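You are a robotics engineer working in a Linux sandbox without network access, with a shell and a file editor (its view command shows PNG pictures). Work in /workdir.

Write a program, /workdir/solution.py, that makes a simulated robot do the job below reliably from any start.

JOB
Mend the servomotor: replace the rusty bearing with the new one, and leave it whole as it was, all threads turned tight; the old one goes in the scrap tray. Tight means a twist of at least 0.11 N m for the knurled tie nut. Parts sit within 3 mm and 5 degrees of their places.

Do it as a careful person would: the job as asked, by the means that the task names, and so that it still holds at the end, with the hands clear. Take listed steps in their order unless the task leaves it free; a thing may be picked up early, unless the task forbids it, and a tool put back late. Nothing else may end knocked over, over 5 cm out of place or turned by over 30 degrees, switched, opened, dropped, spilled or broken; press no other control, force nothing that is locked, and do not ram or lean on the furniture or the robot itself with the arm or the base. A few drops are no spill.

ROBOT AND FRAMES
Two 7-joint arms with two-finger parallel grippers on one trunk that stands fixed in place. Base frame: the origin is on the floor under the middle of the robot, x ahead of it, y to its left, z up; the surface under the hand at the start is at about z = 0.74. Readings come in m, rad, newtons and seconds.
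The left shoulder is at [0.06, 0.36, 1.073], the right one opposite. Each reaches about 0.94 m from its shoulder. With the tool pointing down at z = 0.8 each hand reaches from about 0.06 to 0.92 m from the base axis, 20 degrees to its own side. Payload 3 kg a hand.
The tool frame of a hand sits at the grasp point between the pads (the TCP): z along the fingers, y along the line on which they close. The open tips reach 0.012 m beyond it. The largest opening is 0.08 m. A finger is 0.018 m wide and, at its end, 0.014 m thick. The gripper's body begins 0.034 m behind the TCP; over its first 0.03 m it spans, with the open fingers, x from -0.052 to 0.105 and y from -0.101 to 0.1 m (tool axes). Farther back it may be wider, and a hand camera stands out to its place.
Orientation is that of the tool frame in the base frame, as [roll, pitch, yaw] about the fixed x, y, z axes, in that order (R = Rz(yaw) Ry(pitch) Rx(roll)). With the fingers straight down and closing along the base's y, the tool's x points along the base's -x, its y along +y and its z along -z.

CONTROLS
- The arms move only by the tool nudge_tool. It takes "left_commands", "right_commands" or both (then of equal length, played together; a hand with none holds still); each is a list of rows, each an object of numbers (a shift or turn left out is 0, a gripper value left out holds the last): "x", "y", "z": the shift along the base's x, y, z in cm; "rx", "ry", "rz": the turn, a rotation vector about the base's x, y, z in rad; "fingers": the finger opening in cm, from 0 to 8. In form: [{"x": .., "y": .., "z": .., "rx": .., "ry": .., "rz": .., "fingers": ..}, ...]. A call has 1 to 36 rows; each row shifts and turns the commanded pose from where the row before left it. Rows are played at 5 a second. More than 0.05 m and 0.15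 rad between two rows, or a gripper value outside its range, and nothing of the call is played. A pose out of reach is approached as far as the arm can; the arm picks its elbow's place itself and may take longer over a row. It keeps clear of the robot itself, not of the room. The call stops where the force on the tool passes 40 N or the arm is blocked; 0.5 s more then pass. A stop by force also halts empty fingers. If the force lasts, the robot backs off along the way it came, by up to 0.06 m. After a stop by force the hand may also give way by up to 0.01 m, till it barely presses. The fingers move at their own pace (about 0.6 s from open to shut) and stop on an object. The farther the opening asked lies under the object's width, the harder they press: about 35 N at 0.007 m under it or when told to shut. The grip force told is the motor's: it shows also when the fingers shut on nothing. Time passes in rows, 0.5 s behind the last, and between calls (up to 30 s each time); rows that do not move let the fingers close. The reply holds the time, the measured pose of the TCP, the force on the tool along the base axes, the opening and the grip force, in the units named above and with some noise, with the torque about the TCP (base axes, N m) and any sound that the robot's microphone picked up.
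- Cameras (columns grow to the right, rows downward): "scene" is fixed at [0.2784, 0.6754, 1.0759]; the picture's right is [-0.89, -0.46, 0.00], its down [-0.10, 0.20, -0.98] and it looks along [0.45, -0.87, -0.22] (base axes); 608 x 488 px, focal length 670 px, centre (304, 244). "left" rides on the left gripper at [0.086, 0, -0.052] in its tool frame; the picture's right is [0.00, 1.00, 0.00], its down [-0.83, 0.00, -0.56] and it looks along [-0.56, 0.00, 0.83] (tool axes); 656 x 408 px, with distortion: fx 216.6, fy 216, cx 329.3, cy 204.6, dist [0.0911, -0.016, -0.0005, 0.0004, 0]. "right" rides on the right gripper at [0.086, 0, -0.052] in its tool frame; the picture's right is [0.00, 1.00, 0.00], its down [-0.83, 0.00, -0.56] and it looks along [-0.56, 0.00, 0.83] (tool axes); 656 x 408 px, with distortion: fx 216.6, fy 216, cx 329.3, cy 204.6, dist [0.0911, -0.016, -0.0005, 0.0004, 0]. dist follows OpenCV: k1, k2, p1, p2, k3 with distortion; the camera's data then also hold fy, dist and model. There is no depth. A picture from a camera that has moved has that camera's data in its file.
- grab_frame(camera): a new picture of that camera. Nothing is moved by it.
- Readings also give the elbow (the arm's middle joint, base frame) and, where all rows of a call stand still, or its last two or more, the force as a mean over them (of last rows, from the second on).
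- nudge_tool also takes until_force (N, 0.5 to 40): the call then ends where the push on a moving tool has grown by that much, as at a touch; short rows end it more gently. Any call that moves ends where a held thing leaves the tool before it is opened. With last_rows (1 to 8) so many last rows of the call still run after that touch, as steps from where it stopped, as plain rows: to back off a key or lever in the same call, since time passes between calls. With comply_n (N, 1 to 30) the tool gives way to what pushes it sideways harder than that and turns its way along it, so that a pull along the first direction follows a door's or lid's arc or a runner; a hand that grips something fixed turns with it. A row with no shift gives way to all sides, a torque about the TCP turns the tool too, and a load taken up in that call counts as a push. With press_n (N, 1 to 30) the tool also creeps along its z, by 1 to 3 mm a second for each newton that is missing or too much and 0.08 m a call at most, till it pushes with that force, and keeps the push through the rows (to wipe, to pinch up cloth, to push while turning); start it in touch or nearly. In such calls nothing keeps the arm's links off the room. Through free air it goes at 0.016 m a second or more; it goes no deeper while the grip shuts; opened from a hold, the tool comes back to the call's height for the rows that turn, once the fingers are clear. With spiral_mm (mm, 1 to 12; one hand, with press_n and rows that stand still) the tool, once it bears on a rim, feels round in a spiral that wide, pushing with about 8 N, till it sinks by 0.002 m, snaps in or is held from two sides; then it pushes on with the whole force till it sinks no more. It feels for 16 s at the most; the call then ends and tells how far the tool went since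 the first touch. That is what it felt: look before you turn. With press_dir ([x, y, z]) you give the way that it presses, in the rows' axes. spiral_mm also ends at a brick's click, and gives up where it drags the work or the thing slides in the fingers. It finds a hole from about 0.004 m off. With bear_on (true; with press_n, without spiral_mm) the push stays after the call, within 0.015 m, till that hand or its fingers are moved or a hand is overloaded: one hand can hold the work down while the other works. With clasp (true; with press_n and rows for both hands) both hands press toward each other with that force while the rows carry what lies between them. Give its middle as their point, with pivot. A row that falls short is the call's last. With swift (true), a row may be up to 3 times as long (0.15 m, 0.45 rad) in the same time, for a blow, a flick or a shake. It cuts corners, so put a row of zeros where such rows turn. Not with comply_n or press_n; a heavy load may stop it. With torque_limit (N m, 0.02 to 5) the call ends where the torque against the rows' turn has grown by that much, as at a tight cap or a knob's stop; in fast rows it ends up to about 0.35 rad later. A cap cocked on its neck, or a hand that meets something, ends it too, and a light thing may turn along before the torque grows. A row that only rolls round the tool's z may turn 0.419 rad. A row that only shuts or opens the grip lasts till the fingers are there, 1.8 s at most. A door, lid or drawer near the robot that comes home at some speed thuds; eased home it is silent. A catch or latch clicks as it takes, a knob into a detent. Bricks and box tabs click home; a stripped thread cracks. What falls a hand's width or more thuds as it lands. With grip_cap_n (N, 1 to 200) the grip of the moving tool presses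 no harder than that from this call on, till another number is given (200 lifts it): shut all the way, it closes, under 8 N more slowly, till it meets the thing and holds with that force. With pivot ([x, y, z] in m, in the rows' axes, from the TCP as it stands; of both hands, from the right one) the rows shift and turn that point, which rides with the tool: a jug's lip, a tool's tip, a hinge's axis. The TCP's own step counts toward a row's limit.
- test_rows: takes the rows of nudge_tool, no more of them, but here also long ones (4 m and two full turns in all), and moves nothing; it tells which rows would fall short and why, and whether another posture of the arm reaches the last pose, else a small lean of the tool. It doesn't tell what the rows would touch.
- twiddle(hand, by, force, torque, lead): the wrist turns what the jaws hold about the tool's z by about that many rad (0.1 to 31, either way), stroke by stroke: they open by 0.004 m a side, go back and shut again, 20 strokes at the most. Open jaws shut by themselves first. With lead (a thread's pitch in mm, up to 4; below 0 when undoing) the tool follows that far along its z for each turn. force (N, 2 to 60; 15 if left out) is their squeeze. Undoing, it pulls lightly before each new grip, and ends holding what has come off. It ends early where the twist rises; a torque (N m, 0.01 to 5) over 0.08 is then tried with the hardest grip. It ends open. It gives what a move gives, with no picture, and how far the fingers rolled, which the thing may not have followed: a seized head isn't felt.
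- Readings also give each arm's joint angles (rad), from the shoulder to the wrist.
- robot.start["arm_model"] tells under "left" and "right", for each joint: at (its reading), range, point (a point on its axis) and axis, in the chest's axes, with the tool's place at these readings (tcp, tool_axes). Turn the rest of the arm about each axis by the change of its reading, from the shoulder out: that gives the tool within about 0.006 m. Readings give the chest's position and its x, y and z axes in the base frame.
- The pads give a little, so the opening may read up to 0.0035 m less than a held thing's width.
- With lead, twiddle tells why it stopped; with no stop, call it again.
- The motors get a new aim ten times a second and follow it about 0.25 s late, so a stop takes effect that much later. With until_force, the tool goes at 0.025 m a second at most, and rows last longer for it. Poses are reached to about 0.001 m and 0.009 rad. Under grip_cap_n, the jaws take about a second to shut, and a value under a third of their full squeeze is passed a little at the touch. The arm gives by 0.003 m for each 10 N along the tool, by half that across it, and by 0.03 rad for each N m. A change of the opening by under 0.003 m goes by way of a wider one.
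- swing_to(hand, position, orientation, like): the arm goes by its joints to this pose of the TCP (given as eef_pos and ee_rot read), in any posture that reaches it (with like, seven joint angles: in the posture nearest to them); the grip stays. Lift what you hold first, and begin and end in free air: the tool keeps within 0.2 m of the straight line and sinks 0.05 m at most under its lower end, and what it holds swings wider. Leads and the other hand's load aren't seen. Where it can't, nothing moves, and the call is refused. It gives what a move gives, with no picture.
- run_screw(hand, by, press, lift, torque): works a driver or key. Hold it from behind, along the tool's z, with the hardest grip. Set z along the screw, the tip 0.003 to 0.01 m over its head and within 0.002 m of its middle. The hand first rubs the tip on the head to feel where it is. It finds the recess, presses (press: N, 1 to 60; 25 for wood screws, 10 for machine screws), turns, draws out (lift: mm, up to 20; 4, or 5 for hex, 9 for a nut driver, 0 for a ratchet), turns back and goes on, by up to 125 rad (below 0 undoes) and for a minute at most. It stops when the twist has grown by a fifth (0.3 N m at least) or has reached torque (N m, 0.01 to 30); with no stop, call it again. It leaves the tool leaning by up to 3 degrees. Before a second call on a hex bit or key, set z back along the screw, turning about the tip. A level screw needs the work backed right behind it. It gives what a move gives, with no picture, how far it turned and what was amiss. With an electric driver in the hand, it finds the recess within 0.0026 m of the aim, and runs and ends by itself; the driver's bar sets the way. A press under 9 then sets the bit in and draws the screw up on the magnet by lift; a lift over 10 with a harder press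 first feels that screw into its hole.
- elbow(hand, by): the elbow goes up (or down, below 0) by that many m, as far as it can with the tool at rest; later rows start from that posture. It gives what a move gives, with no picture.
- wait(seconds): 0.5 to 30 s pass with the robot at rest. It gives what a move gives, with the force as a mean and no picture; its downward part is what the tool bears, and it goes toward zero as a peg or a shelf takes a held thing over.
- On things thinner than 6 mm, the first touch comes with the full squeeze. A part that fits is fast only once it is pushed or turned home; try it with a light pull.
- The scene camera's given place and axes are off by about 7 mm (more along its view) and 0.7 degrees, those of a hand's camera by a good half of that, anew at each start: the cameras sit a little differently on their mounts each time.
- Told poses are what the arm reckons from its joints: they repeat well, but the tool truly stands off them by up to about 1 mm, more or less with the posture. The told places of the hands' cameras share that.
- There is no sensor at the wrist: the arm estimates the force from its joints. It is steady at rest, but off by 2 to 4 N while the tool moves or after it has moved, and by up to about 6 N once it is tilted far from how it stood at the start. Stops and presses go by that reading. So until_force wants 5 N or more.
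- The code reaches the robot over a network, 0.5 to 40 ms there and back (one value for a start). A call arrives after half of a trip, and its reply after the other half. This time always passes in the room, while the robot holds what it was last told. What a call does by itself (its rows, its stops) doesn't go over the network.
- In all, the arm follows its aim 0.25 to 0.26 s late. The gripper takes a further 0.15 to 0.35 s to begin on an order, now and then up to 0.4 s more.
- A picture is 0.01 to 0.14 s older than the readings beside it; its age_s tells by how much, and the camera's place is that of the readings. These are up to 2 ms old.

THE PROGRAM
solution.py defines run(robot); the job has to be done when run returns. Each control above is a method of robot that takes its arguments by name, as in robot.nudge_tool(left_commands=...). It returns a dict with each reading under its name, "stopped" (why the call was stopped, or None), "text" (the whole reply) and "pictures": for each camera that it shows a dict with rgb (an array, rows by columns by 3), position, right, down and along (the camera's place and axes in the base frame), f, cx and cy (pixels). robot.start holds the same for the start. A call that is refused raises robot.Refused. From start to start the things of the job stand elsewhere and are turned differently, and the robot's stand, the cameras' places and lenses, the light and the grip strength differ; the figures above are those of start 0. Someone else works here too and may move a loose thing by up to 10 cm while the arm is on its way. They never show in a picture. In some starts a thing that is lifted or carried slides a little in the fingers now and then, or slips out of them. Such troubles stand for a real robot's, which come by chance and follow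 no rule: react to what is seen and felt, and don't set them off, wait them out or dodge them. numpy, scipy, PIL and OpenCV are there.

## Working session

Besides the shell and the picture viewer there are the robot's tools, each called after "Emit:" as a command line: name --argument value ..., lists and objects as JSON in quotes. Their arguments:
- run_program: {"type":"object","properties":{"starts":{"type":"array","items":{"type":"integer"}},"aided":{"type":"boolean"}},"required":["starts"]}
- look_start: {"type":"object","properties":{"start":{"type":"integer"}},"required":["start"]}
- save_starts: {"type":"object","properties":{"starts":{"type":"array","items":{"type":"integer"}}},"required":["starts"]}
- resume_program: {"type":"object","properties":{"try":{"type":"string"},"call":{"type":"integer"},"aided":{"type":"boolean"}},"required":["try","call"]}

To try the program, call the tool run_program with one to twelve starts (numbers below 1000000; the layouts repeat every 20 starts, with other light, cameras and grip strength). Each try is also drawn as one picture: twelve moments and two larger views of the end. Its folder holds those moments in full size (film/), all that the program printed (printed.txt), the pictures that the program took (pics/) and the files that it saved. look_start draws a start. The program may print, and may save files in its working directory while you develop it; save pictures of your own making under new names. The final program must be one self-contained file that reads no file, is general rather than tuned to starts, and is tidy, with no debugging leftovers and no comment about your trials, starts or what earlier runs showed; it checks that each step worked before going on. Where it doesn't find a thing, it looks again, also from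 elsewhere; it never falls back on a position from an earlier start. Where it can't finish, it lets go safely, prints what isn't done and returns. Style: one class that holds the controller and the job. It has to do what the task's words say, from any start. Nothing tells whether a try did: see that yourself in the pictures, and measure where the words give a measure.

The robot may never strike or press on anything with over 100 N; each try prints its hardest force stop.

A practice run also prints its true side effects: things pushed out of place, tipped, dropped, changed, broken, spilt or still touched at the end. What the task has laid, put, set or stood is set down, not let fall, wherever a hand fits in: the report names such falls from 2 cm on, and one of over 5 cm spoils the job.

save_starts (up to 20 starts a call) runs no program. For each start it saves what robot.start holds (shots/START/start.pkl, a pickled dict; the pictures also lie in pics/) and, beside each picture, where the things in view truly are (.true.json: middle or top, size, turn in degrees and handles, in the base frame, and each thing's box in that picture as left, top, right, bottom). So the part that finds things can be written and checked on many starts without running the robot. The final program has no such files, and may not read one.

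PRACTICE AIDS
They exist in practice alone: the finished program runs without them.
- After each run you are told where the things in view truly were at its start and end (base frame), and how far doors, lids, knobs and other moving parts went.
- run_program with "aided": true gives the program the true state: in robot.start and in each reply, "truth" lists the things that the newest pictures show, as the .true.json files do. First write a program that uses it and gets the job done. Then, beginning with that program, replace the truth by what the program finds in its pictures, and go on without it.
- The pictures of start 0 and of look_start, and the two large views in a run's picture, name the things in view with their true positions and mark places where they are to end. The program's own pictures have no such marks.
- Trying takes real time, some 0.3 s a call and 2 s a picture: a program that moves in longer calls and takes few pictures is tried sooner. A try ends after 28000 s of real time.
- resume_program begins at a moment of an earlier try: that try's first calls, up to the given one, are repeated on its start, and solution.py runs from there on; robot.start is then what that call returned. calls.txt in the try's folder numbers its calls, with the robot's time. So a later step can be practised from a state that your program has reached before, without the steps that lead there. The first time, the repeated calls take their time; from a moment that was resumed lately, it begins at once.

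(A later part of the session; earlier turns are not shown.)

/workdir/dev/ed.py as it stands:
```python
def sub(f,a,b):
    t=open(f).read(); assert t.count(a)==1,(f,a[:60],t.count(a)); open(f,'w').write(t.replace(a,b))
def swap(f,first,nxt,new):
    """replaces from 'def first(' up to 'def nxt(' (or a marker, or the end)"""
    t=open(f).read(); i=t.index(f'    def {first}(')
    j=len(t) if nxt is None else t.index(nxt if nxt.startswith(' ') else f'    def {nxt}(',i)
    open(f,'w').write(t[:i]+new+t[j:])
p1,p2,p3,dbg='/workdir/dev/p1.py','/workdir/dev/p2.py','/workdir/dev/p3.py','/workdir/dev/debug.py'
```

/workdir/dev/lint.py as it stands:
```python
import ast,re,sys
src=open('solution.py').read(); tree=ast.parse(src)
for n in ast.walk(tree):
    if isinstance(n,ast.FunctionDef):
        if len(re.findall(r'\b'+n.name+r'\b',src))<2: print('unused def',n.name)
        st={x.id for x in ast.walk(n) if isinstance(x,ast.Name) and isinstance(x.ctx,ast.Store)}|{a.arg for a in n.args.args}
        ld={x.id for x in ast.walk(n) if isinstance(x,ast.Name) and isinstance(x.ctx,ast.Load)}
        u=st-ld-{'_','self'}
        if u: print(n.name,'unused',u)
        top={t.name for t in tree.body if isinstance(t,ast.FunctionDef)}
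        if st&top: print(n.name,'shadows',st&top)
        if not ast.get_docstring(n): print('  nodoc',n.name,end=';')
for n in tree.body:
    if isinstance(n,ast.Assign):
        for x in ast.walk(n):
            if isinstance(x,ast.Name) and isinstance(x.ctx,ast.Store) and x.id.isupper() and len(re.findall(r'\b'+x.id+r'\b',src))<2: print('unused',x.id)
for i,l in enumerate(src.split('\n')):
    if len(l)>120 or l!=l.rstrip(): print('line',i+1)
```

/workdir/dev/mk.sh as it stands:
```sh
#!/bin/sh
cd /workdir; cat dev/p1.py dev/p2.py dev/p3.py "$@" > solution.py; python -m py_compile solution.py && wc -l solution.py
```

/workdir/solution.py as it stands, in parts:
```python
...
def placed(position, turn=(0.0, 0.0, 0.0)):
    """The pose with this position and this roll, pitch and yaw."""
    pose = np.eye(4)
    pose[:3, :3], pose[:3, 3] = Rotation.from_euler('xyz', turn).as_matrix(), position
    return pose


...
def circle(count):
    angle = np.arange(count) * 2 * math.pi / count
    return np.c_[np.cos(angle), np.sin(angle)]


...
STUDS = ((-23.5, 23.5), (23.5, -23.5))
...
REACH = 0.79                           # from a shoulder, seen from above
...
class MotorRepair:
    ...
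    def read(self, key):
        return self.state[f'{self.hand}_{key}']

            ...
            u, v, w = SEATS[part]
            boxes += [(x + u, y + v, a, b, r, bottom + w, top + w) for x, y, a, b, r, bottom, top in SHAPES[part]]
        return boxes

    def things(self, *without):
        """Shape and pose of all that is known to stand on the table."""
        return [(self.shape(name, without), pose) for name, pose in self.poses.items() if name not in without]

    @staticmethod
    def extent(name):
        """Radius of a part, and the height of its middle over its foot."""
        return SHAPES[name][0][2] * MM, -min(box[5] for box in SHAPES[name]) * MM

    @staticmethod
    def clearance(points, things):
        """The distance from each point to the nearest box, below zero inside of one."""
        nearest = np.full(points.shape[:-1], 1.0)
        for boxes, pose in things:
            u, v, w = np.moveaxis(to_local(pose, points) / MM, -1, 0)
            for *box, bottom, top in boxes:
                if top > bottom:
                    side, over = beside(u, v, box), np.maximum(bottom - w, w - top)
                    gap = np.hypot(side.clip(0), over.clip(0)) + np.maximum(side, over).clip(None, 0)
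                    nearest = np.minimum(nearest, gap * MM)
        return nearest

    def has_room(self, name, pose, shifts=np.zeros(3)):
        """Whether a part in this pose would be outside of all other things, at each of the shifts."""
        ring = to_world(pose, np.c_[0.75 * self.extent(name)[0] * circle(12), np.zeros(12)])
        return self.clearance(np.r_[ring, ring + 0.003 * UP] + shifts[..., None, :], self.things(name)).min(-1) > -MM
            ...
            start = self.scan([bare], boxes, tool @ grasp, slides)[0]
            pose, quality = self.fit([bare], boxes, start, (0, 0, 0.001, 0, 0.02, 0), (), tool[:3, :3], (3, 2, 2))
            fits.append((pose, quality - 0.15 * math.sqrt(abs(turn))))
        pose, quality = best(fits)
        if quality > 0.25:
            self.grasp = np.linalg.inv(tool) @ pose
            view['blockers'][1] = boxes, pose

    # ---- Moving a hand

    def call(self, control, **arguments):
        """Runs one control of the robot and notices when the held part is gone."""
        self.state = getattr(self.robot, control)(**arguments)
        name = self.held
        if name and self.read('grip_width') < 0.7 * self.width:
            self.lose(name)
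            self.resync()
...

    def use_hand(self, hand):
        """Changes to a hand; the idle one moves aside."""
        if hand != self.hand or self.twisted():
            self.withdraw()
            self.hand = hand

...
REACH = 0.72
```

```bash
cd /workdir; dev/mk.sh; sed -n 1,235p solution.py
```

```text
1367 solution.py
"""Replaces the rusty bearing of the servomotor, guided by the hand cameras and by touch.

Poses are 4 x 4 matrices in the base frame. Every thing is a list of upright rounded boxes in mm, given as
(x, y, half length, half width, corner radius, bottom, top); a box without height is a mark on a face.
The edges of these boxes are fitted to the pictures, and the same boxes tell where the fingers have room.
"""
import functools
import itertools
import math

import cv2
import numpy as np
from scipy.spatial.transform import Rotation

MM = 0.001
UP = np.array([0.0, 0.0, 1.0])


def disc(radius, bottom, top=None, x=0.0, y=0.0):
    return x, y, radius, radius, radius, bottom, bottom if top is None else top


def placed(position, turn=(0.0, 0.0, 0.0)):
    """The pose with this position and this roll, pitch and yaw."""
    pose = np.eye(4)
    pose[:3, :3], pose[:3, 3] = Rotation.from_euler('xyz', turn).as_matrix(), position
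    return pose


def turned(vector):
    return Rotation.from_rotvec(vector).as_matrix()


def hand_pose(position, yaw, pitch):
    """The tool points down; a positive pitch raises the side of the camera."""
    return placed(position, (0, math.pi + pitch, yaw))


def shifted(pose, shift):
    return placed(shift) @ pose


def to_world(pose, points):
    return points @ pose[:3, :3].T + pose[:3, 3]


def to_local(pose, points):
    return (points - pose[:3, 3]) @ pose[:3, :3]


def heading(pose):
    return math.atan2(-pose[0, 1], pose[1, 1])


def tilt(pose):
    return math.acos(np.clip(pose[2, 2], -1, 1))


def wrap(angle, middle=0.0, period=2 * math.pi):
    return middle + (angle - middle + period / 2) % period - period / 2


def best(matches):
    """Of pairs of a pose and a score, the one that scores highest."""
    return max(matches, key=lambda match: match[1], default=(None, 0.0))


def apart(pose, other):
    """The distance between two poses, seen from above."""
    return math.dist(pose[:2, 3], other[:2, 3])


def stretch(hand, position):
    """The way from a hand's shoulder to a position, seen from above."""
    return np.array([position[0] - 0.06, position[1] - (0.36 if hand == 'left' else -0.36), 0])


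def reaches(hand, position):
    return np.linalg.norm(stretch(hand, position)) < REACH


def hand_for(position, wanted):
    """The wanted hand if it reaches the position, else the nearer one."""
    return wanted if reaches(wanted, position) else 'left' if position[1] > 0 else 'right'


def circle(count):
    angle = np.arange(count) * 2 * math.pi / count
    return np.c_[np.cos(angle), np.sin(angle)]


def grid(radius, step, heights=(0.0,)):
    """Evenly spaced shifts within a circle, at each of the heights."""
    ticks = step * np.arange(-round(radius / step), round(radius / step) + 1)
    return np.array([(x, y, z) for x in ticks for y in ticks for z in heights if math.hypot(x, y) < 1.05 * radius])


def sample(image, pixels):
    return cv2.remap(image, pixels.astype(np.float32), None, cv2.INTER_LINEAR)


@functools.lru_cache(maxsize=1000)
def rims(box):
    """Points on the lower and the upper rim of a box, in mm, and the direction of the rim at each."""
    x, y, a, b, r, bottom, top = box
    if a == r:
        rim = r * circle(int(12 + 3 * r))
        along = rim[:, ::-1] * (-1, 1) / r
    else:
        u, v = (np.linspace(r + 1 - half, half - r - 1, int(half / 2))[:, None] for half in (a, b))
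        rim = np.concatenate([np.r_[u * (1, 0) + (0, s * b), v * (0, 1) + (s * a, 0)] for s in (-1, 1)])
        along = np.tile(np.repeat(np.eye(2), (len(u), len(v)), 0), (2, 1))
    levels = sorted({bottom, top})
    return (np.concatenate([np.c_[rim + (x, y), np.full(len(rim), z)] for z in levels]),
            np.tile(np.c_[along, np.zeros(len(rim))], (len(levels), 1)))


def rim_points(things):
    """Points on all rims of these things, in the base frame."""
    return np.concatenate([np.empty((0, 3)), *(to_world(pose, MM * np.concatenate([rims(box)[0] for box in boxes]))
                                               for boxes, pose in things if boxes)])


def depth_of_tips(pitch):
    """How far the finger tips reach below the tool's point."""
    return TIPS * math.cos(pitch) + 0.009 * abs(math.sin(pitch))


def beside(u, v, box):
    """How far places are outside of a box as seen from above, in mm; below zero within it."""
    x, y, a, b, r = box[:5]
    du, dv = abs(u - x) - a + r, abs(v - y) - b + r
    return np.hypot(du.clip(0), dv.clip(0)) + np.maximum(du, dv).clip(None, 0) - r


def hand_shape(width, opening):
    """The fingers on their way from open to this width, the body with its plug, the wrist and the camera."""
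    inner, way = round(width / 2 / MM, 1), round((opening - width) / 4 / MM, 1)
    fingers = [(0, side * (inner + way + b), a, way + b, 0, bottom, top) for side in (-1, 1)
               for a, b, bottom, top in ((9, 7.5, 5, 12), (9, 9, -4, 5), (9, 12, -15, -4), (10, 14, -34, -15))]
    return [*fingers, (0, 0, 25, 101, 5, -45, -34), (0, 0, 33, 101, 5, -100, -45), (-26, 0, 26, 24, 2, -100, -44),
            disc(50, -170, -100), (66, 0, 16, 25, 2, -90, -37), (93, 0, 12, 25, 2, -90, -45)]


OVER = placed(0, (math.pi, 0, 0))
STUDS = ((-23.5, 23.5), (23.5, -23.5))
NUT = [disc(8.4, -3.5, 9.5), disc(5, -9.5, -3.5), disc(2.4, 9.5), disc(2.4, -9.5)]
SHAPES = {
    'stand': [(0, 0, 70.5, 55.5, 0.5, 0, 14.5), (0, 0, 29, 29, 3, 14.5, 28.5), (0, 0, 28.8, 28.8, 3, 28.5, 62),
              disc(20, 62), disc(6, 62, 66), disc(4, 66, 87.5), disc(3.2, 87.5, 102), disc(2.3, 103),
              *(disc(2.5, 62, 90, x, y) for x, y in STUDS), *((x, 0, 9.5, 14, 0.5, 14.5, 24) for x in (-38.5, 38.5))],
    'board': [(0, 0, 110, 110, 0.5, 0, 9), disc(10, 9, 21, -70, 70), disc(4, 21, 21, -70, 70),
              *(disc(6, 9, 15, x, -60) for x in (-70, 0, 70)), *(disc(3.8, 15, 21, x, -60) for x in (-70, 0, 70)),
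              *(disc(2.2, 9, 14, x, y) for x, y in ((70, -4), (0, 0), (-70, 0)))],
    'tray': [(0, 0, 52, 42, 0.5, 0, 4), *((x, 0, 1.5, 45, 0.2, 0, 24) for x in (-53.5, 53.5)),
             *((0, y, 55, 1.5, 0.2, 0, 24) for y in (-43.5, 43.5))],
    'pulley': [disc(10, -9, 9), disc(10, -3), disc(3.2, 9), disc(3.2, -9)],
    'first nut': NUT,
    'second nut': NUT,
    'cap': [(0, 0, 29, 29, 3, -10, 10), disc(16.6, 10, 11.5), disc(5.2, 11.5),
            *(disc(2.6, z, z, x, y) for x in (-23.5, 23.5) for y in (-23.5, 23.5) for z in (-10, 10)),
            disc(11.2, -10)],
    'spacer': [disc(8, -3, 3), disc(4.2, 3), disc(4.2, -3)],
    'rusty bearing': [disc(11, -3.5, 3.5), disc(4.1, 3.5), disc(4.1, -3.5)],
    'new bearing': [disc(11, -3.5, 3.5), *(disc(r, z) for r in (4.1, 6.2, 9) for z in (-3.5, 3.5))],
}
FURNITURE = ('stand', 'board', 'tray')
NUTS = ('first nut', 'second nut')
RINGS = ('spacer', 'rusty bearing', 'new bearing')

# The middle of each part on the whole motor, in mm in the frame of the stand.
SEATS = {'rusty bearing': (0, 0, 69.5), 'new bearing': (0, 0, 69.5), 'spacer': (0, 0, 76), 'cap': (0, 0, 72),
         'first nut': (*STUDS[0], 91.5), 'second nut': (*STUDS[1], 91.5), 'pulley': (0, 0, 97)}

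# Colours as the logarithms of red over green, blue over green and brightness, relative to the green mat.
MAT, WOOD, RED, STEEL = (0, 0, 0), (0.39, -0.21, -0.1), (1.2, 0.03, -0.45), (0.25, 0.08, 0)
BRASS, RUST, BLUE = (0.42, -0.58, -0.3), (0.6, -0.1, -1.0), (0.1, 0.3, -0.2)
COLOURS = {'stand': [STEEL], 'board': [WOOD], 'tray': [RED], 'pulley': [RED], 'first nut': [BRASS],
           'second nut': [BRASS], 'cap': [STEEL], 'spacer': [STEEL], 'rusty bearing': [RUST],
           'new bearing': [BLUE, STEEL]}

# How many mm over its middle the tool grips each part.
GRIPS = {'pulley': 6, 'first nut': 7.5, 'second nut': 7.5, 'cap': 6, 'spacer': 10.2, 'rusty bearing': 6.5,
         'new bearing': 6}

# Places on the board, in mm in its frame: the middle of the new bearing on its peg, and where the parts are laid.
SPARE = (70, -60, 18.5)
PARKING = {'pulley': (35, -30), 'first nut': (-35, -25), 'second nut': (-35, 30), 'cap': (45, 55), 'spacer': (0, -90)}

MOTOR_FACE, STUD_TOP, SHAFT_TOP, MOTOR_TOP = 0.062, 0.090, 0.103, 0.106  # heights over the table
THREAD = 0.005                         # from a loose nut on its stud down to the cap
THREAD_TURN = 43.0                     # radians over that way

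HANDS = ('right', 'left')
CAMERA = np.array([0.086, 0, -0.052])  # in the frame of the tool
PADS = 0.001                           # by how much the opening reads under the width of a held part
TIPS = 0.012                           # from the tool's point to the finger tips
HIGH, LOW = 0.145, 0.065               # height of the tool over the table on its ways, at the motor and away from it
WRIST = (-3.23, 1.66)                  # range of the last joint, less a margin
EASY = [0, 0, 0, 2.2, 0, 1.0, 0]       # joint angles with the elbow up and the shoulder untwisted
REACH = 0.79                           # from a shoulder, seen from above
LEAN, STEEP = 0.58, 0.9                # most pitch for setting down, and the pitch for gripping a toppled part
UPRIGHT = 0.25                         # most tilt of a part in the hand that is made up for on the motor
TRIES = 5

# How far a part is expected to be off a guess in x, y, z and about these axes, lying level or in any way.
LEVEL, FREE = (0.002, 0.002, 0, 0, 0, 0.1), (0.002, 0.002, 0.002, 0.1, 0.1, 0.1)


class MotorRepair:
    """Controller and job. A check that fails raises RuntimeError, upon which its step is started afresh."""

    def __init__(self, robot):
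        self.robot, self.state = robot, robot.start
        self.table = 0.74
        self.mount = {hand: np.zeros(6) for hand in HANDS}  # shift and turn of each camera on its mount
        self.mat = {}                                       # colour of the mat in each camera
        self.poses = {}                                     # the furniture, and the loose parts that are known
        self.fitted = set(SEATS) - {'new bearing'}          # the parts on the motor
        self.lost = {}                                      # the last known pose of each missing part
        self.held, self.grasp, self.width = None, np.eye(4), 0.0
        self.bumps, self.doubts, self.tried = [], [], []    # obstacles felt, matches that were empty, grips tried
        self.undone = dict.fromkeys(NUTS, 0.0)              # how far each nut has been unscrewed
        self.aim = {}                                       # the commanded pose of each hand
        for hand in HANDS:
            self.hand = hand
            self.resync()

    # ---- Readings and the model of the work place

    @property
    def side(self):
        return 1 if self.hand == 'left' else -1

    def read(self, key):
```

```bash
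cd /workdir; cat > /tmp/e.py <<'E'
exec(open('dev/ed.py').read())
import re
t=open(p1).read(); i=t.index('def stretch('); j=t.index('def circle('); open(p1,'w').write(t[:i]+t[j:])
for f in (p2,p3):
    t=open(f).read()
    t=re.sub(r'self\.use_hand\(hand_for\((.*), (wanted|\'left\')\)\)',r'self.use_hand(self.hand_for(\1, \2))',t)
    t=re.sub(r'(?<![.\w])(hand_for|reaches|stretch)\(',r'self.\1(',t)
    open(f,'w').write(t)
sub(p2,'''    def use_hand(self, hand):''','''    @staticmethod
    def stretch(hand, position):
        """The way from a hand's shoulder to a position, seen from above."""
        return np.array([position[0] - 0.06, position[1] - (0.36 if hand == 'left' else -0.36), 0])

    def reaches(self, hand, position):
        return np.linalg.norm(self.stretch(hand, position)) < REACH

    def hand_for(self, position, wanted):
        """The wanted hand if it reaches the position, else the nearer one."""
        nearer = 'left' if position[1] > 0 else 'right'
        return wanted if self.reaches(wanted, position) else nearer

    def use_hand(self, hand):''')
sub(p1,'''OVER = placed(0, (math.pi, 0, 0))
STUDS''','''OVER = placed(0, (math.pi, 0, 0))  # turns a pose upside down

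STUDS''')
sub(p1,"TRIES = 5\n","TRIES = 5                              # for each step of the job\n")
sub(p2,"    # ---- Moving a hand","    # ---- Moving a hand")
E
python /tmp/e.py; dev/mk.sh; python dev/lint.py | grep -v nodoc; grep -n "hand_for\|reaches(\|stretch(" solution.py; sed -n '/# ---- The nuts/,$p' solution.py
```

```text
1367 solution.py
750:    def stretch(hand, position):
754:    def reaches(self, hand, position):
755:        return np.linalg.norm(self.stretch(hand, position)) < REACH
757:    def hand_for(self, position, wanted):
760:        return wanted if self.reaches(wanted, position) else nearer
819:        way, views = self.stretch(self.hand, self.poses['stand'][:3, 3]), []
850:        self.use_hand(self.hand_for(self.poses['stand'][:3, 3], 'left'))
880:            return self.hand_for(self.poses['tray'][:3, 3], 'right')
881:        return self.hand_for(self.seat(name)[:3, 3], 'left')
887:            self.use_hand(self.hand_for(self.seat(name)[:3, 3], wanted))
893:            self.use_hand(self.hand_for(pose[:3, 3], wanted))
936:            self.use_hand(self.hand_for(station, wanted))
950:                if weight > 0.25 and any(self.reaches(hand, guess[:3, 3]) for hand in HANDS):
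951:                    self.use_hand(self.hand_for(guess[:3, 3], wanted))
965:        self.use_hand(self.hand_for(pose[:3, 3], wanted))
1165:        if name in PARKING and free and self.reaches(self.hand, spot) and abs(self.lean()) < UPRIGHT:
    # ---- The nuts

    def regrip_nut(self, name, yaw, force):
        """Opens the fingers, winds the wrist to a yaw and grips the nut on its stud again."""
        self.grip(0.024)
        self.trim()
        self.move(yaw=yaw, pitch=0.0)
        self.trim()
        self.move(self.seat(name)[:3, 3] + UP * 0.011)
        if abs(self.grip(0, force) + PADS - 2 * self.extent(name)[0]) > 0.003:
            self.lose(name)
            raise RuntimeError(f'the {name} is not on its stud')

    def straddle_nut(self, name):
        """Lowers the open fingers round a nut on its stud."""
        self.find(name)
        self.grip(0.024)
        if not self.move(self.seat(name)[:3, 3] + UP * 0.011, pace=0.005, until_force=10):
            raise RuntimeError(f'the fingers met something beside the {name}')

    def unscrew(self, name):
        """Turns a nut stroke by stroke until a light pull lifts it off its stud."""
        self.straddle_nut(name)
        low, high = self.wrist_span()
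        for _ in range(15):
            self.regrip_nut(name, low, 200)
            self.height(self.aim[self.hand]['position'][2] + 0.0006, yaw=high)
            self.undone[name] += high - low
            if self.undone[name] > THREAD_TURN:
                z, loose = self.aim[self.hand]['position'][2], shifted(self.seat(name), UP * THREAD)
                if self.height(z + 0.008, pace=0.002, until_force=7):
                    self.take_hold(name, shifted(loose, UP * 0.008))
                    self.height(self.table + HIGH, pace=0.02)
                    return
                self.height(z)
        raise RuntimeError(f'the {name} does not come off')

    def screw_down(self, name):
        """Runs a nut that stands loose on its stud down to the cap, and turns it tight."""
        low, high = self.wrist_span()
        for stroke in range(27):
            self.regrip_nut(name, high, 12)
            if stroke % 9 < 2:
                self.move(yaw=low, press_n=4)
            else:
                self.height(self.aim[self.hand]['position'][2] - 0.0006, yaw=low)
            if stroke % 9 == 8:
                self.regrip_nut(name, (low + high) / 2, 200)
                self.call('twiddle', hand=self.hand, by=9.0, force=30, torque=0.12, lead=0.8)
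                self.resync()
                if 'rose' in str(self.state['stopped']):
                    self.regrip_nut(name, (low + high) / 2 + 0.6, 26)
                    self.move(yaw=(low + high) / 2 - 0.6)
                    return
        raise RuntimeError(f'the {name} does not come tight')

    # ---- The job

    def take_off(self, name):
        """Takes a part off the motor and parks it."""
        if name not in self.fitted:
            self.find(name)
            if not self.lies_on(name, 'stand'):
                return
        if name in NUTS and self.on_axis(name, self.where(name)):
            self.unscrew(name)
        else:
            self.pick(name)
        self.park()

    def scrap(self, name):
        """Takes a part off the motor and lays it in the tray."""
        beyond_fingers = len(self.tried) > 1 and name in self.poses and self.lies_on(name, 'tray')
        if not beyond_fingers:
            self.fetch(name)
            self.set_down('tray', (0, 0))

    def put_on(self, name):
        """Puts a part on the shaft; the pulley is pushed until it has snapped home."""
        opening = self.slip_on(name)
        if name == 'pulley':
            way = self.part_over(self.seat(name)[2, 3]) + 0.008
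            self.height(self.read('eef_pos')[2] - way, pace=0.002, until_force=16)
        self.let_go(opening)
        if name == 'pulley' and self.touch_pulley(14) > self.table + MOTOR_TOP + 0.002:
            raise RuntimeError('the pulley is not home')
        self.confirm_seated(name)

    def screw_on(self, name):
        """Puts a nut on its stud and turns it tight."""
        if name in self.lost:
            self.find(name)
        if self.on_axis(name, self.where(name)):
            self.straddle_nut(name)
        else:
            self.slip_on(name)
            self.poses[name], self.held = self.where(name), None
        self.screw_down(name)
        self.grip(0.024)
        self.height(self.table + HIGH - 0.005, pace=0.015, rest=1)
        self.confirm_seated(name)

    def check_scrap(self, name):
        """Sees that a part is still in the tray, and takes it there again if it is not."""
        self.use_hand(self.carrier(name))
        self.survey('tray')
        self.find(name)
        if not self.lies_on(name, 'tray'):
            self.scrap(name)

    def make_safe(self):
        """After a mishap: rises clear, and puts down what the hand holds."""
        if not self.held:
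            self.grip(self.read('grip_width') + 0.008)
        self.rise(pace=0.02)
        if self.held:
            self.park()

    def carry_out(self, step, *arguments):
        """Runs a step, and starts it afresh when one of its checks fails. Returns whether it was done."""
        for attempt in range(TRIES):
            try:
                if attempt:
                    self.make_safe()
                step(*arguments)
                return True
            except (RuntimeError, self.robot.Refused) as trouble:
                print(f'{trouble} at {self.state["time"]:.0f} s')
        return False

    def run(self):
        steps = [('find the motor, the board and the tray', self.set_up),
                 *((f'take off the {name}', self.take_off, name) for name in ('pulley', *NUTS, 'cap', 'spacer')),
                 ('scrap the rusty bearing', self.scrap, 'rusty bearing'),
                 *((f'put on the {name}', self.put_on, name) for name in ('new bearing', 'spacer', 'cap')),
                 *((f'screw on the {name}', self.screw_on, name) for name in NUTS),
                 ('put on the pulley', self.put_on, 'pulley'),
                 ('see that the rusty bearing is in the tray', self.check_scrap, 'rusty bearing')]
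        while steps and self.carry_out(*steps[0][1:]):
            del steps[0]
        if steps:
            self.carry_out(self.make_safe)
        self.carry_out(self.withdraw)
        print('Not done: ' + '; '.join(step[0] for step in steps) if steps else 'The servomotor is mended.')


def run(robot):
    MotorRepair(robot).run()
```

Emit:
run_program --starts '[31400,52721,77342,90863,123484,156005,208926,244447,301968,377789,415210,468631]'

```text
start 31400: the program ran to its end; ended at 775 s after 505 calls; force stops 0; side effects: none; picture: runs/031_start31400/film.png
truly, at the start (base frame, m): motor service stand middle [0.671, -0.03, 0.785], turned -88.0 degrees; new bearing middle [0.61, 0.169, 0.758], turned -89.0 degrees; motor front cap middle [0.671, -0.03, 0.813], turned -88.0 degrees; knurled tie nut middle [0.693, -0.006, 0.831], turned -88.0 degrees; knurled tie nut middle [0.648, -0.055, 0.831], turned -88.0 degrees; belt pulley middle [0.671, -0.03, 0.837], turned -88.0 degrees; scrap tray top [0.666, -0.265, 0.744], turned -76.0 degrees; scrap tray middle [0.666, -0.265, 0.752], turned -76.0 degrees; motor parts board middle [0.669, 0.24, 0.75], turned -89.0 degrees; blue shop towel middle [0.619, 0.482, 0.756], its own corners [[0.639, 0.469, 0.741], [0.676, 0.534, 0.756], [0.671, 0.525, 0.763], [0.545, 0.396, 0.741]], 27% lying open
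truly, at the end (base frame, m): motor service stand middle [0.671, -0.031, 0.785], turned -88.0 degrees; motor rotor middle [0.671, -0.031, 0.801], turned -89.0 degrees; motor front cap middle [0.671, -0.031, 0.813], turned -88.0 degrees; knurled tie nut middle [0.693, -0.006, 0.831], turned -178.0 degrees; knurled tie nut middle [0.648, -0.055, 0.831], turned -171.0 degrees; belt pulley middle [0.671, -0.031, 0.837], turned -70.0 degrees; rusty bearing middle [0.67, -0.264, 0.747], turned -82.0 degrees; scrap tray top [0.666, -0.265, 0.744], turned -76.0 degrees; scrap tray middle [0.666, -0.265, 0.752], turned -76.0 degrees; motor parts board middle [0.669, 0.24, 0.75], turned -89.0 degrees
The servomotor is mended.

start 52721: the program ran to its end; ended at 794 s after 516 calls; force stops 0; side effects: none; picture: runs/031_start52721/film.png
truly, at the start (base frame, m): motor service stand middle [0.57, -0.134, 0.785], turned -135.0 degrees; new bearing middle [0.53, 0.121, 0.758], turned -97.0 degrees; motor front cap middle [0.57, -0.134, 0.813], turned -135.0 degrees; knurled tie nut middle [0.603, -0.134, 0.831], turned -135.0 degrees; knurled tie nut middle [0.537, -0.133, 0.831], turned -135.0 degrees; belt pulley middle [0.57, -0.134, 0.837], turned -135.0 degrees; scrap tray top [0.63, -0.347, 0.744], turned -88.0 degrees; scrap tray middle [0.63, -0.347, 0.752], turned -88.0 degrees; motor parts board middle [0.598, 0.183, 0.75], turned -97.0 degrees
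truly, at the end (base frame, m): motor service stand middle [0.57, -0.133, 0.785], turned -136.0 degrees; motor rotor middle [0.57, -0.133, 0.801], turned -136.0 degrees; motor front cap middle [0.57, -0.133, 0.813], turned -135.0 degrees; knurled tie nut middle [0.603, -0.134, 0.831], turned 140.0 degrees; knurled tie nut middle [0.537, -0.133, 0.831], turned 144.0 degrees; belt pulley middle [0.57, -0.133, 0.837], turned -96.0 degrees; rusty bearing middle [0.63, -0.345, 0.747], turned -135.0 degrees; scrap tray top [0.63, -0.347, 0.744], turned -88.0 degrees; blue shop towel middle [0.569, 0.432, 0.756], its own corners [[0.589, 0.419, 0.741], [0.626, 0.484, 0.756], [0.621, 0.475, 0.763], [0.495, 0.346, 0.741]], 27% lying open; scrap tray middle [0.63, -0.347, 0.752], turned -88.0 degrees; motor parts board middle [0.598, 0.183, 0.75], turned -97.0 degrees
the pulley slipped out of the fingers at 720 s
The servomotor is mended.

start 77342: the program ran to its end; ended at 771 s after 496 calls; force stops 0; side effects: none; picture: runs/031_start77342/film.png
truly, at the start (base frame, m): motor service stand middle [0.636, -0.041, 0.785], turned -136.0 degrees; new bearing middle [0.527, 0.201, 0.758], turned -91.0 degrees; motor front cap middle [0.636, -0.041, 0.813], turned -136.0 degrees; knurled tie nut middle [0.669, -0.042, 0.831], turned -136.0 degrees; knurled tie nut middle [0.602, -0.04, 0.831], turned -136.0 degrees; belt pulley middle [0.636, -0.041, 0.837], turned -136.0 degrees; scrap tray top [0.628, -0.241, 0.744], turned -127.0 degrees; motor parts board middle [0.587, 0.27, 0.75], turned -91.0 degrees; scrap tray middle [0.628, -0.241, 0.752], turned -127.0 degrees; servomotor leaflet middle [0.891, 0.013, 0.873], turned -85.0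 degrees; blue shop towel middle [0.569, 0.532, 0.756], its own corners [[0.589, 0.519, 0.741], [0.626, 0.584, 0.756], [0.621, 0.575, 0.763], [0.495, 0.446, 0.741]], 27% lying open
truly, at the end (base frame, m): motor service stand middle [0.636, -0.041, 0.785], turned -136.0 degrees; motor rotor middle [0.636, -0.041, 0.801], turned -137.0 degrees; motor front cap middle [0.637, -0.041, 0.813], turned -136.0 degrees; knurled tie nut middle [0.669, -0.042, 0.831], turned 133.0 degrees; knurled tie nut middle [0.603, -0.04, 0.831], turned 136.0 degrees; belt pulley middle [0.636, -0.041, 0.837], turned -136.0 degrees; rusty bearing middle [0.628, -0.241, 0.747], turned -144.0 degrees; scrap tray top [0.628, -0.24, 0.744], turned -127.0 degrees; motor parts board middle [0.587, 0.27, 0.75], turned -91.0 degrees; scrap tray middle [0.628, -0.24, 0.752], turned -127.0 degrees
The servomotor is mended.

start 90863: the program ran to its end; ended at 781 s after 498 calls; force stops 0; side effects: none; picture: runs/031_start90863/film.png
truly, at the start (base frame, m): motor service stand middle [0.528, -0.06, 0.785], turned -71.0 degrees; new bearing middle [0.548, 0.21, 0.758], turned -100.0 degrees; motor front cap middle [0.528, -0.06, 0.813], turned -71.0 degrees; knurled tie nut middle [0.543, -0.03, 0.831], turned -71.0 degrees; knurled tie nut middle [0.514, -0.09, 0.831], turned -71.0 degrees; belt pulley middle [0.528, -0.06, 0.837], turned -71.0 degrees; scrap tray top [0.596, -0.253, 0.744], turned -127.0 degrees; servomotor leaflet middle [0.884, 0.036, 0.873], turned -87.0 degrees; scrap tray middle [0.596, -0.253, 0.752], turned -127.0 degrees; motor parts board middle [0.62, 0.268, 0.75], turned -100.0 degrees
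truly, at the end (base frame, m): motor service stand middle [0.529, -0.061, 0.785], turned -71.0 degrees; motor rotor middle [0.529, -0.061, 0.801], turned -71.0 degrees; motor front cap middle [0.529, -0.061, 0.813], turned -71.0 degrees; knurled tie nut middle [0.543, -0.031, 0.831], turned -119.0 degrees; knurled tie nut middle [0.514, -0.091, 0.831], turned -137.0 degrees; belt pulley middle [0.529, -0.061, 0.837], turned -66.0 degrees; rusty bearing middle [0.598, -0.25, 0.747], turned -77.0 degrees; scrap tray top [0.596, -0.253, 0.744], turned -127.0 degrees; scrap tray middle [0.596, -0.253, 0.752], turned -127.0 degrees; motor parts board middle [0.62, 0.268, 0.75], turned -100.0 degrees
The servomotor is mended.

start 123484: the program ran to its end; ended at 756 s after 493 calls; force stops 0; side effects: none; picture: runs/031_start123484/film.png
truly, at the start (base frame, m): motor service stand middle [0.608, -0.117, 0.785], turned -133.0 degrees; new bearing middle [0.646, 0.073, 0.758], turned -86.0 degrees; motor front cap middle [0.608, -0.117, 0.813], turned -133.0 degrees; knurled tie nut middle [0.642, -0.116, 0.831], turned -133.0 degrees; knurled tie nut middle [0.575, -0.118, 0.831], turned -133.0 degrees; belt pulley middle [0.608, -0.117, 0.837], turned -133.0 degrees; scrap tray top [0.685, -0.308, 0.744], turned -75.0 degrees; motor parts board middle [0.701, 0.147, 0.75], turned -86.0 degrees; scrap tray middle [0.685, -0.308, 0.752], turned -75.0 degrees; blue shop towel middle [0.668, 0.432, 0.756], its own corners [[0.689, 0.42, 0.741], [0.726, 0.485, 0.756], [0.721, 0.475, 0.763], [0.595, 0.346, 0.741]], 27% lying open
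truly, at the end (base frame, m): motor service stand middle [0.608, -0.117, 0.785], turned -133.0 degrees; motor rotor middle [0.608, -0.117, 0.801], turned -133.0 degrees; motor front cap middle [0.608, -0.117, 0.813], turned -133.0 degrees; knurled tie nut middle [0.642, -0.116, 0.831], turned 129.0 degrees; knurled tie nut middle [0.575, -0.118, 0.831], turned 136.0 degrees; belt pulley middle [0.608, -0.117, 0.837], turned -122.0 degrees; rusty bearing middle [0.686, -0.308, 0.747], turned -129.0 degrees; scrap tray top [0.686, -0.308, 0.744], turned -75.0 degrees; blue shop towel middle [0.668, 0.432, 0.756], its own corners [[0.689, 0.42, 0.741], [0.726, 0.485, 0.756], [0.721, 0.475, 0.763], [0.595, 0.346, 0.741]], 27% lying open; scrap tray middle [0.686, -0.308, 0.752], turned -75.0 degrees; motor parts board middle [0.701, 0.147, 0.75], turned -86.0 degrees
The servomotor is mended.

start 156005: the program ran to its end; ended at 1235 s after 677 calls; force stops 0; side effects: none; picture: runs/031_start156005/film.png
truly, at the start (base frame, m): motor service stand middle [0.658, -0.057, 0.785], turned -79.0 degrees; new bearing middle [0.577, 0.175, 0.758], turned -89.0 degrees; motor front cap middle [0.658, -0.057, 0.813], turned -79.0 degrees; knurled tie nut middle [0.676, -0.029, 0.831], turned -79.0 degrees; knurled tie nut middle [0.639, -0.085, 0.831], turned -79.0 degrees; belt pulley middle [0.658, -0.057, 0.837], turned -79.0 degrees; scrap tray top [0.658, -0.231, 0.744], turned -72.0 degrees; motor parts board middle [0.636, 0.246, 0.75], turned -89.0 degrees; scrap tray middle [0.658, -0.231, 0.752], turned -72.0 degrees; blue shop towel middle [0.619, 0.532, 0.756], its own corners [[0.639, 0.519, 0.741], [0.676, 0.584, 0.756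], [0.671, 0.575, 0.763], [0.545, 0.446, 0.741]], 27% lying open; servomotor leaflet middle [0.935, 0.013, 0.873], turned -85.0 degrees
truly, at the end (base frame, m): motor service stand middle [0.657, -0.056, 0.785], turned -79.0 degrees; motor rotor middle [0.657, -0.056, 0.801], turned -79.0 degrees; motor front cap middle [0.657, -0.056, 0.813], turned 101.0 degrees; knurled tie nut middle [0.676, -0.029, 0.831], turned -143.0 degrees; knurled tie nut middle [0.639, -0.084, 0.831], turned -144.0 degrees; belt pulley middle [0.657, -0.056, 0.837], turned -61.0 degrees; rusty bearing middle [0.659, -0.231, 0.747], turned -80.0 degrees; scrap tray top [0.658, -0.231, 0.744], turned -72.0 degrees; blue shop towel middle [0.619, 0.532, 0.756], its own corners [[0.639, 0.519, 0.741], [0.676, 0.584, 0.756], [0.671, 0.575, 0.763], [0.545, 0.446, 0.741]], 27% lying open; motor parts board middle [0.636, 0.246, 0.75], turned -89.0 degrees; scrap tray middle [0.658, -0.231, 0.752], turned -72.0 degrees
the cap slipped out of the fingers at 320 s
The servomotor is mended.

start 208926: the program ran to its end; ended at 754 s after 489 calls; force stops 0; side effects: none; picture: runs/031_start208926/film.png
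truly, at the start (base frame, m): motor service stand middle [0.607, 0.102, 0.785], turned -49.0 degrees; new bearing middle [0.611, 0.305, 0.758], turned -71.0 degrees; motor front cap middle [0.607, 0.102, 0.813], turned -49.0 degrees; knurled tie nut middle [0.61, 0.136, 0.831], turned -49.0 degrees; knurled tie nut middle [0.605, 0.069, 0.831], turned -49.0 degrees; belt pulley middle [0.607, 0.102, 0.837], turned -49.0 degrees; scrap tray top [0.651, -0.15, 0.744], turned -87.0 degrees; scrap tray middle [0.651, -0.15, 0.752], turned -87.0 degrees; motor parts board middle [0.646, 0.391, 0.75], turned -71.0 degrees
truly, at the end (base frame, m): motor service stand middle [0.607, 0.102, 0.785], turned -49.0 degrees; motor rotor middle [0.607, 0.102, 0.801], turned -49.0 degrees; motor front cap middle [0.607, 0.102, 0.813], turned -49.0 degrees; knurled tie nut middle [0.61, 0.135, 0.831], turned 169.0 degrees; knurled tie nut middle [0.605, 0.069, 0.831], turned -178.0 degrees; belt pulley middle [0.607, 0.102, 0.837], turned -16.0 degrees; rusty bearing middle [0.647, -0.15, 0.747], turned -73.0 degrees; scrap tray top [0.652, -0.151, 0.744], turned -87.0 degrees; motor parts board middle [0.646, 0.391, 0.75], turned -71.0 degrees; blue shop towel middle [0.619, 0.632, 0.756], its own corners [[0.639, 0.619, 0.741], [0.676, 0.684, 0.756], [0.671, 0.675, 0.763], [0.545, 0.546, 0.741]], 27% lying open; scrap tray middle [0.652, -0.151, 0.752], turned -87.0 degrees
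The servomotor is mended.

start 244447: the program ran to its end; ended at 756 s after 495 calls; force stops 0; side effects: none; picture: runs/031_start244447/film.png
truly, at the start (base frame, m): motor service stand middle [0.574, -0.027, 0.785], turned -21.0 degrees; new bearing middle [0.606, 0.175, 0.758], turned -71.0 degrees; motor front cap middle [0.574, -0.027, 0.813], turned -21.0 degrees; knurled tie nut middle [0.561, 0.003, 0.831], turned -21.0 degrees; knurled tie nut middle [0.588, -0.058, 0.831], turned -21.0 degrees; belt pulley middle [0.574, -0.027, 0.837], turned -21.0 degrees; scrap tray top [0.643, -0.244, 0.744], turned -59.0 degrees; motor parts board middle [0.639, 0.261, 0.75], turned -71.0 degrees; scrap tray middle [0.643, -0.244, 0.752], turned -59.0 degrees; blue shop towel middle [0.618, 0.532, 0.756], its own corners [[0.639, 0.52, 0.741], [0.676, 0.585, 0.756], [0.671, 0.575, 0.763], [0.545, 0.446, 0.741]], 27% lying open; servomotor leaflet middle [0.933, 0.042, 0.873], turned -88.0 degrees
truly, at the end (base frame, m): motor service stand middle [0.575, -0.027, 0.785], turned -21.0 degrees; motor rotor middle [0.575, -0.027, 0.801], turned -21.0 degrees; motor front cap middle [0.574, -0.027, 0.813], turned -21.0 degrees; knurled tie nut middle [0.561, 0.003, 0.831], turned -113.0 degrees; knurled tie nut middle [0.588, -0.057, 0.831], turned -117.0 degrees; belt pulley middle [0.575, -0.027, 0.837], turned 12.0 degrees; rusty bearing middle [0.645, -0.246, 0.747], turned 10.0 degrees; scrap tray top [0.643, -0.244, 0.744], turned -59.0 degrees; blue shop towel middle [0.618, 0.532, 0.756], its own corners [[0.639, 0.52, 0.741], [0.676, 0.585, 0.756], [0.671, 0.575, 0.763], [0.545, 0.446, 0.741]], 27% lying open; motor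 parts board middle [0.639, 0.261, 0.75], turned -71.0 degrees; scrap tray middle [0.643, -0.244, 0.752], turned -59.0 degrees
The servomotor is mended.

start 301968: the program ran to its end; ended at 822 s after 528 calls; force stops 0; side effects: none; picture: runs/031_start301968/film.png
truly, at the start (base frame, m): motor service stand middle [0.672, -0.086, 0.785], turned -105.0 degrees; new bearing middle [0.606, 0.132, 0.758], turned -78.0 degrees; motor front cap middle [0.672, -0.086, 0.813], turned -105.0 degrees; knurled tie nut middle [0.701, -0.07, 0.831], turned -105.0 degrees; knurled tie nut middle [0.643, -0.103, 0.831], turned -105.0 degrees; belt pulley middle [0.672, -0.086, 0.837], turned -105.0 degrees; scrap tray top [0.667, -0.308, 0.744], turned -96.0 degrees; scrap tray middle [0.667, -0.308, 0.752], turned -96.0 degrees; motor parts board middle [0.65, 0.213, 0.75], turned -78.0 degrees; blue shop towel middle [0.619, 0.482, 0.756], its own corners [[0.639, 0.469, 0.741], [0.676, 0.534, 0.756], [0.671, 0.525, 0.763], [0.545, 0.396, 0.741]], 27% lying open
truly, at the end (base frame, m): motor service stand middle [0.672, -0.087, 0.785], turned -105.0 degrees; motor rotor middle [0.672, -0.087, 0.801], turned -105.0 degrees; motor front cap middle [0.673, -0.087, 0.813], turned -105.0 degrees; knurled tie nut middle [0.701, -0.07, 0.831], turned 158.0 degrees; knurled tie nut middle [0.643, -0.103, 0.831], turned 164.0 degrees; belt pulley middle [0.672, -0.087, 0.837], turned -98.0 degrees; rusty bearing middle [0.667, -0.308, 0.747], turned -102.0 degrees; scrap tray top [0.667, -0.307, 0.744], turned -96.0 degrees; blue shop towel middle [0.619, 0.482, 0.756], its own corners [[0.639, 0.469, 0.741], [0.676, 0.534, 0.756],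 [0.671, 0.525, 0.763], [0.545, 0.396, 0.741]], 27% lying open; scrap tray middle [0.667, -0.307, 0.752], turned -96.0 degrees; motor parts board middle [0.65, 0.213, 0.75], turned -78.0 degrees
something is in the way of the spacer at 343 s
The servomotor is mended.

start 377789: the program ran to its end; ended at 757 s after 493 calls; force stops 0; side effects: none; picture: runs/031_start377789/film.png
truly, at the start (base frame, m): motor service stand middle [0.56, -0.025, 0.785], turned -86.0 degrees; new bearing middle [0.525, 0.247, 0.758], turned -111.0 degrees; motor front cap middle [0.56, -0.025, 0.813], turned -86.0 degrees; knurled tie nut middle [0.582, 0.0, 0.831], turned -86.0 degrees; knurled tie nut middle [0.538, -0.05, 0.831], turned -86.0 degrees; belt pulley middle [0.56, -0.025, 0.837], turned -86.0 degrees; scrap tray top [0.595, -0.229, 0.744], turned -117.0 degrees; scrap tray middle [0.595, -0.229, 0.752], turned -117.0 degrees; motor parts board middle [0.606, 0.292, 0.75], turned -111.0 degrees; blue shop towel middle [0.569, 0.532, 0.756], its own corners [[0.589, 0.519, 0.741], [0.626, 0.584, 0.756], [0.621, 0.575, 0.763], [0.495, 0.446, 0.741]], 27% lying open; servomotor leaflet middle [0.892, -0.003, 0.873], turned -92.0 degrees
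truly, at the end (base frame, m): motor service stand middle [0.56, -0.025, 0.785], turned -86.0 degrees; motor rotor middle [0.56, -0.025, 0.801], turned -86.0 degrees; motor front cap middle [0.561, -0.025, 0.813], turned -86.0 degrees; knurled tie nut middle [0.582, 0.0, 0.831], turned -157.0 degrees; knurled tie nut middle [0.539, -0.05, 0.831], turned -153.0 degrees; belt pulley middle [0.56, -0.025, 0.837], turned -78.0 degrees; rusty bearing middle [0.595, -0.229, 0.747], turned -83.0 degrees; scrap tray top [0.595, -0.229, 0.744], turned -117.0 degrees; blue shop towel middle [0.569, 0.532, 0.756], its own corners [[0.589, 0.519, 0.741], [0.626, 0.584, 0.756], [0.621, 0.575, 0.763], [0.495, 0.446, 0.741]], 27% lying open; motor parts board middle [0.606, 0.291, 0.75], turned -111.0 degrees; scrap tray middle [0.595, -0.229, 0.752], turned -117.0 degrees
The servomotor is mended.

start 415210: the program ran to its end; ended at 817 s after 512 calls; force stops 0; side effects: none; picture: runs/031_start415210/film.png
truly, at the start (base frame, m): motor service stand middle [0.504, -0.055, 0.785], turned -68.0 degrees; motor rotor middle [0.504, -0.055, 0.801], turned -68.0 degrees; new bearing middle [0.556, 0.219, 0.758], turned -85.0 degrees; motor front cap middle [0.504, -0.055, 0.813], turned -68.0 degrees; knurled tie nut middle [0.517, -0.025, 0.831], turned -68.0 degrees; knurled tie nut middle [0.491, -0.086, 0.831], turned -68.0 degrees; belt pulley middle [0.504, -0.055, 0.837], turned -68.0 degrees; scrap tray top [0.636, -0.26, 0.744], turned -72.0 degrees; scrap tray middle [0.636, -0.26, 0.752], turned -72.0 degrees; motor parts board middle [0.609, 0.294, 0.75], turned -85.0 degrees; servomotor leaflet middle [0.882, 0.014, 0.873],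 turned -92.0 degrees; blue shop towel middle [0.568, 0.532, 0.756], its own corners [[0.589, 0.52, 0.741], [0.626, 0.585, 0.756], [0.621, 0.575, 0.763], [0.495, 0.446, 0.741]], 27% lying open
truly, at the end (base frame, m): motor service stand middle [0.504, -0.055, 0.785], turned -68.0 degrees; motor rotor middle [0.503, -0.055, 0.801], turned -68.0 degrees; motor front cap middle [0.503, -0.054, 0.813], turned -68.0 degrees; knurled tie nut middle [0.517, -0.024, 0.831], turned -119.0 degrees; knurled tie nut middle [0.49, -0.085, 0.831], turned -124.0 degrees; belt pulley middle [0.503, -0.055, 0.837], turned -46.0 degrees; rusty bearing middle [0.636, -0.26, 0.747], turned -81.0 degrees; scrap tray top [0.636, -0.26, 0.744], turned -72.0 degrees; blue shop towel middle [0.568, 0.532, 0.756], its own corners [[0.589, 0.52, 0.741], [0.626, 0.585, 0.756], [0.621, 0.575, 0.763], [0.495, 0.446, 0.741]], 27% lying open; motor parts board middle [0.609, 0.294, 0.75], turned -85.0 degrees; scrap tray middle [0.636, -0.26, 0.752], turned -72.0 degrees
The servomotor is mended.

start 468631: the program ran to its end; ended at 765 s after 493 calls; force stops 0; side effects: none; picture: runs/031_start468631/film.png
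truly, at the start (base frame, m): motor service stand middle [0.617, -0.104, 0.785], turned -88.0 degrees; new bearing middle [0.539, 0.196, 0.758], turned -104.0 degrees; motor front cap middle [0.617, -0.104, 0.813], turned -88.0 degrees; knurled tie nut middle [0.64, -0.079, 0.831], turned -88.0 degrees; knurled tie nut middle [0.595, -0.128, 0.831], turned -88.0 degrees; belt pulley middle [0.617, -0.104, 0.837], turned -88.0 degrees; scrap tray top [0.636, -0.314, 0.744], turned -113.0 degrees; scrap tray middle [0.636, -0.314, 0.752], turned -113.0 degrees; motor parts board middle [0.615, 0.25, 0.75], turned -104.0 degrees
truly, at the end (base frame, m): motor service stand middle [0.618, -0.104, 0.785], turned -88.0 degrees; motor rotor middle [0.618, -0.104, 0.801], turned -88.0 degrees; motor front cap middle [0.618, -0.104, 0.813], turned -88.0 degrees; knurled tie nut middle [0.64, -0.08, 0.831], turned -165.0 degrees; knurled tie nut middle [0.595, -0.128, 0.831], turned -164.0 degrees; belt pulley middle [0.618, -0.104, 0.837], turned -84.0 degrees; rusty bearing middle [0.636, -0.314, 0.747], turned -89.0 degrees; scrap tray top [0.636, -0.314, 0.744], turned -113.0 degrees; scrap tray middle [0.636, -0.314, 0.752], turned -113.0 degrees; motor parts board middle [0.615, 0.25, 0.75], turned -104.0 degrees
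The servomotor is mended.
```

```bash
cd /workdir; ls; ls runs | tail -20; wc -l solution.py; md5sum solution.py; cat runs/031_start156005/printed.txt; cat runs/031_start301968/printed.txt
```

```text
__pycache__
dev
pics
runs
shots
solution.py
start0
029_start2
029_start5
029_start6
029_start7
030_start1
030_start4
030_start6
030_start8
031_start123484
031_start156005
031_start208926
031_start244447
031_start301968
031_start31400
031_start377789
031_start415210
031_start468631
031_start52721
031_start77342
031_start90863
1367 solution.py
5f26bab299f939dfec24bd99740f2bdb  solution.py
the cap slipped out of the fingers at 320 s
The servomotor is mended.
something is in the way of the spacer at 343 s
The servomotor is mended.
```

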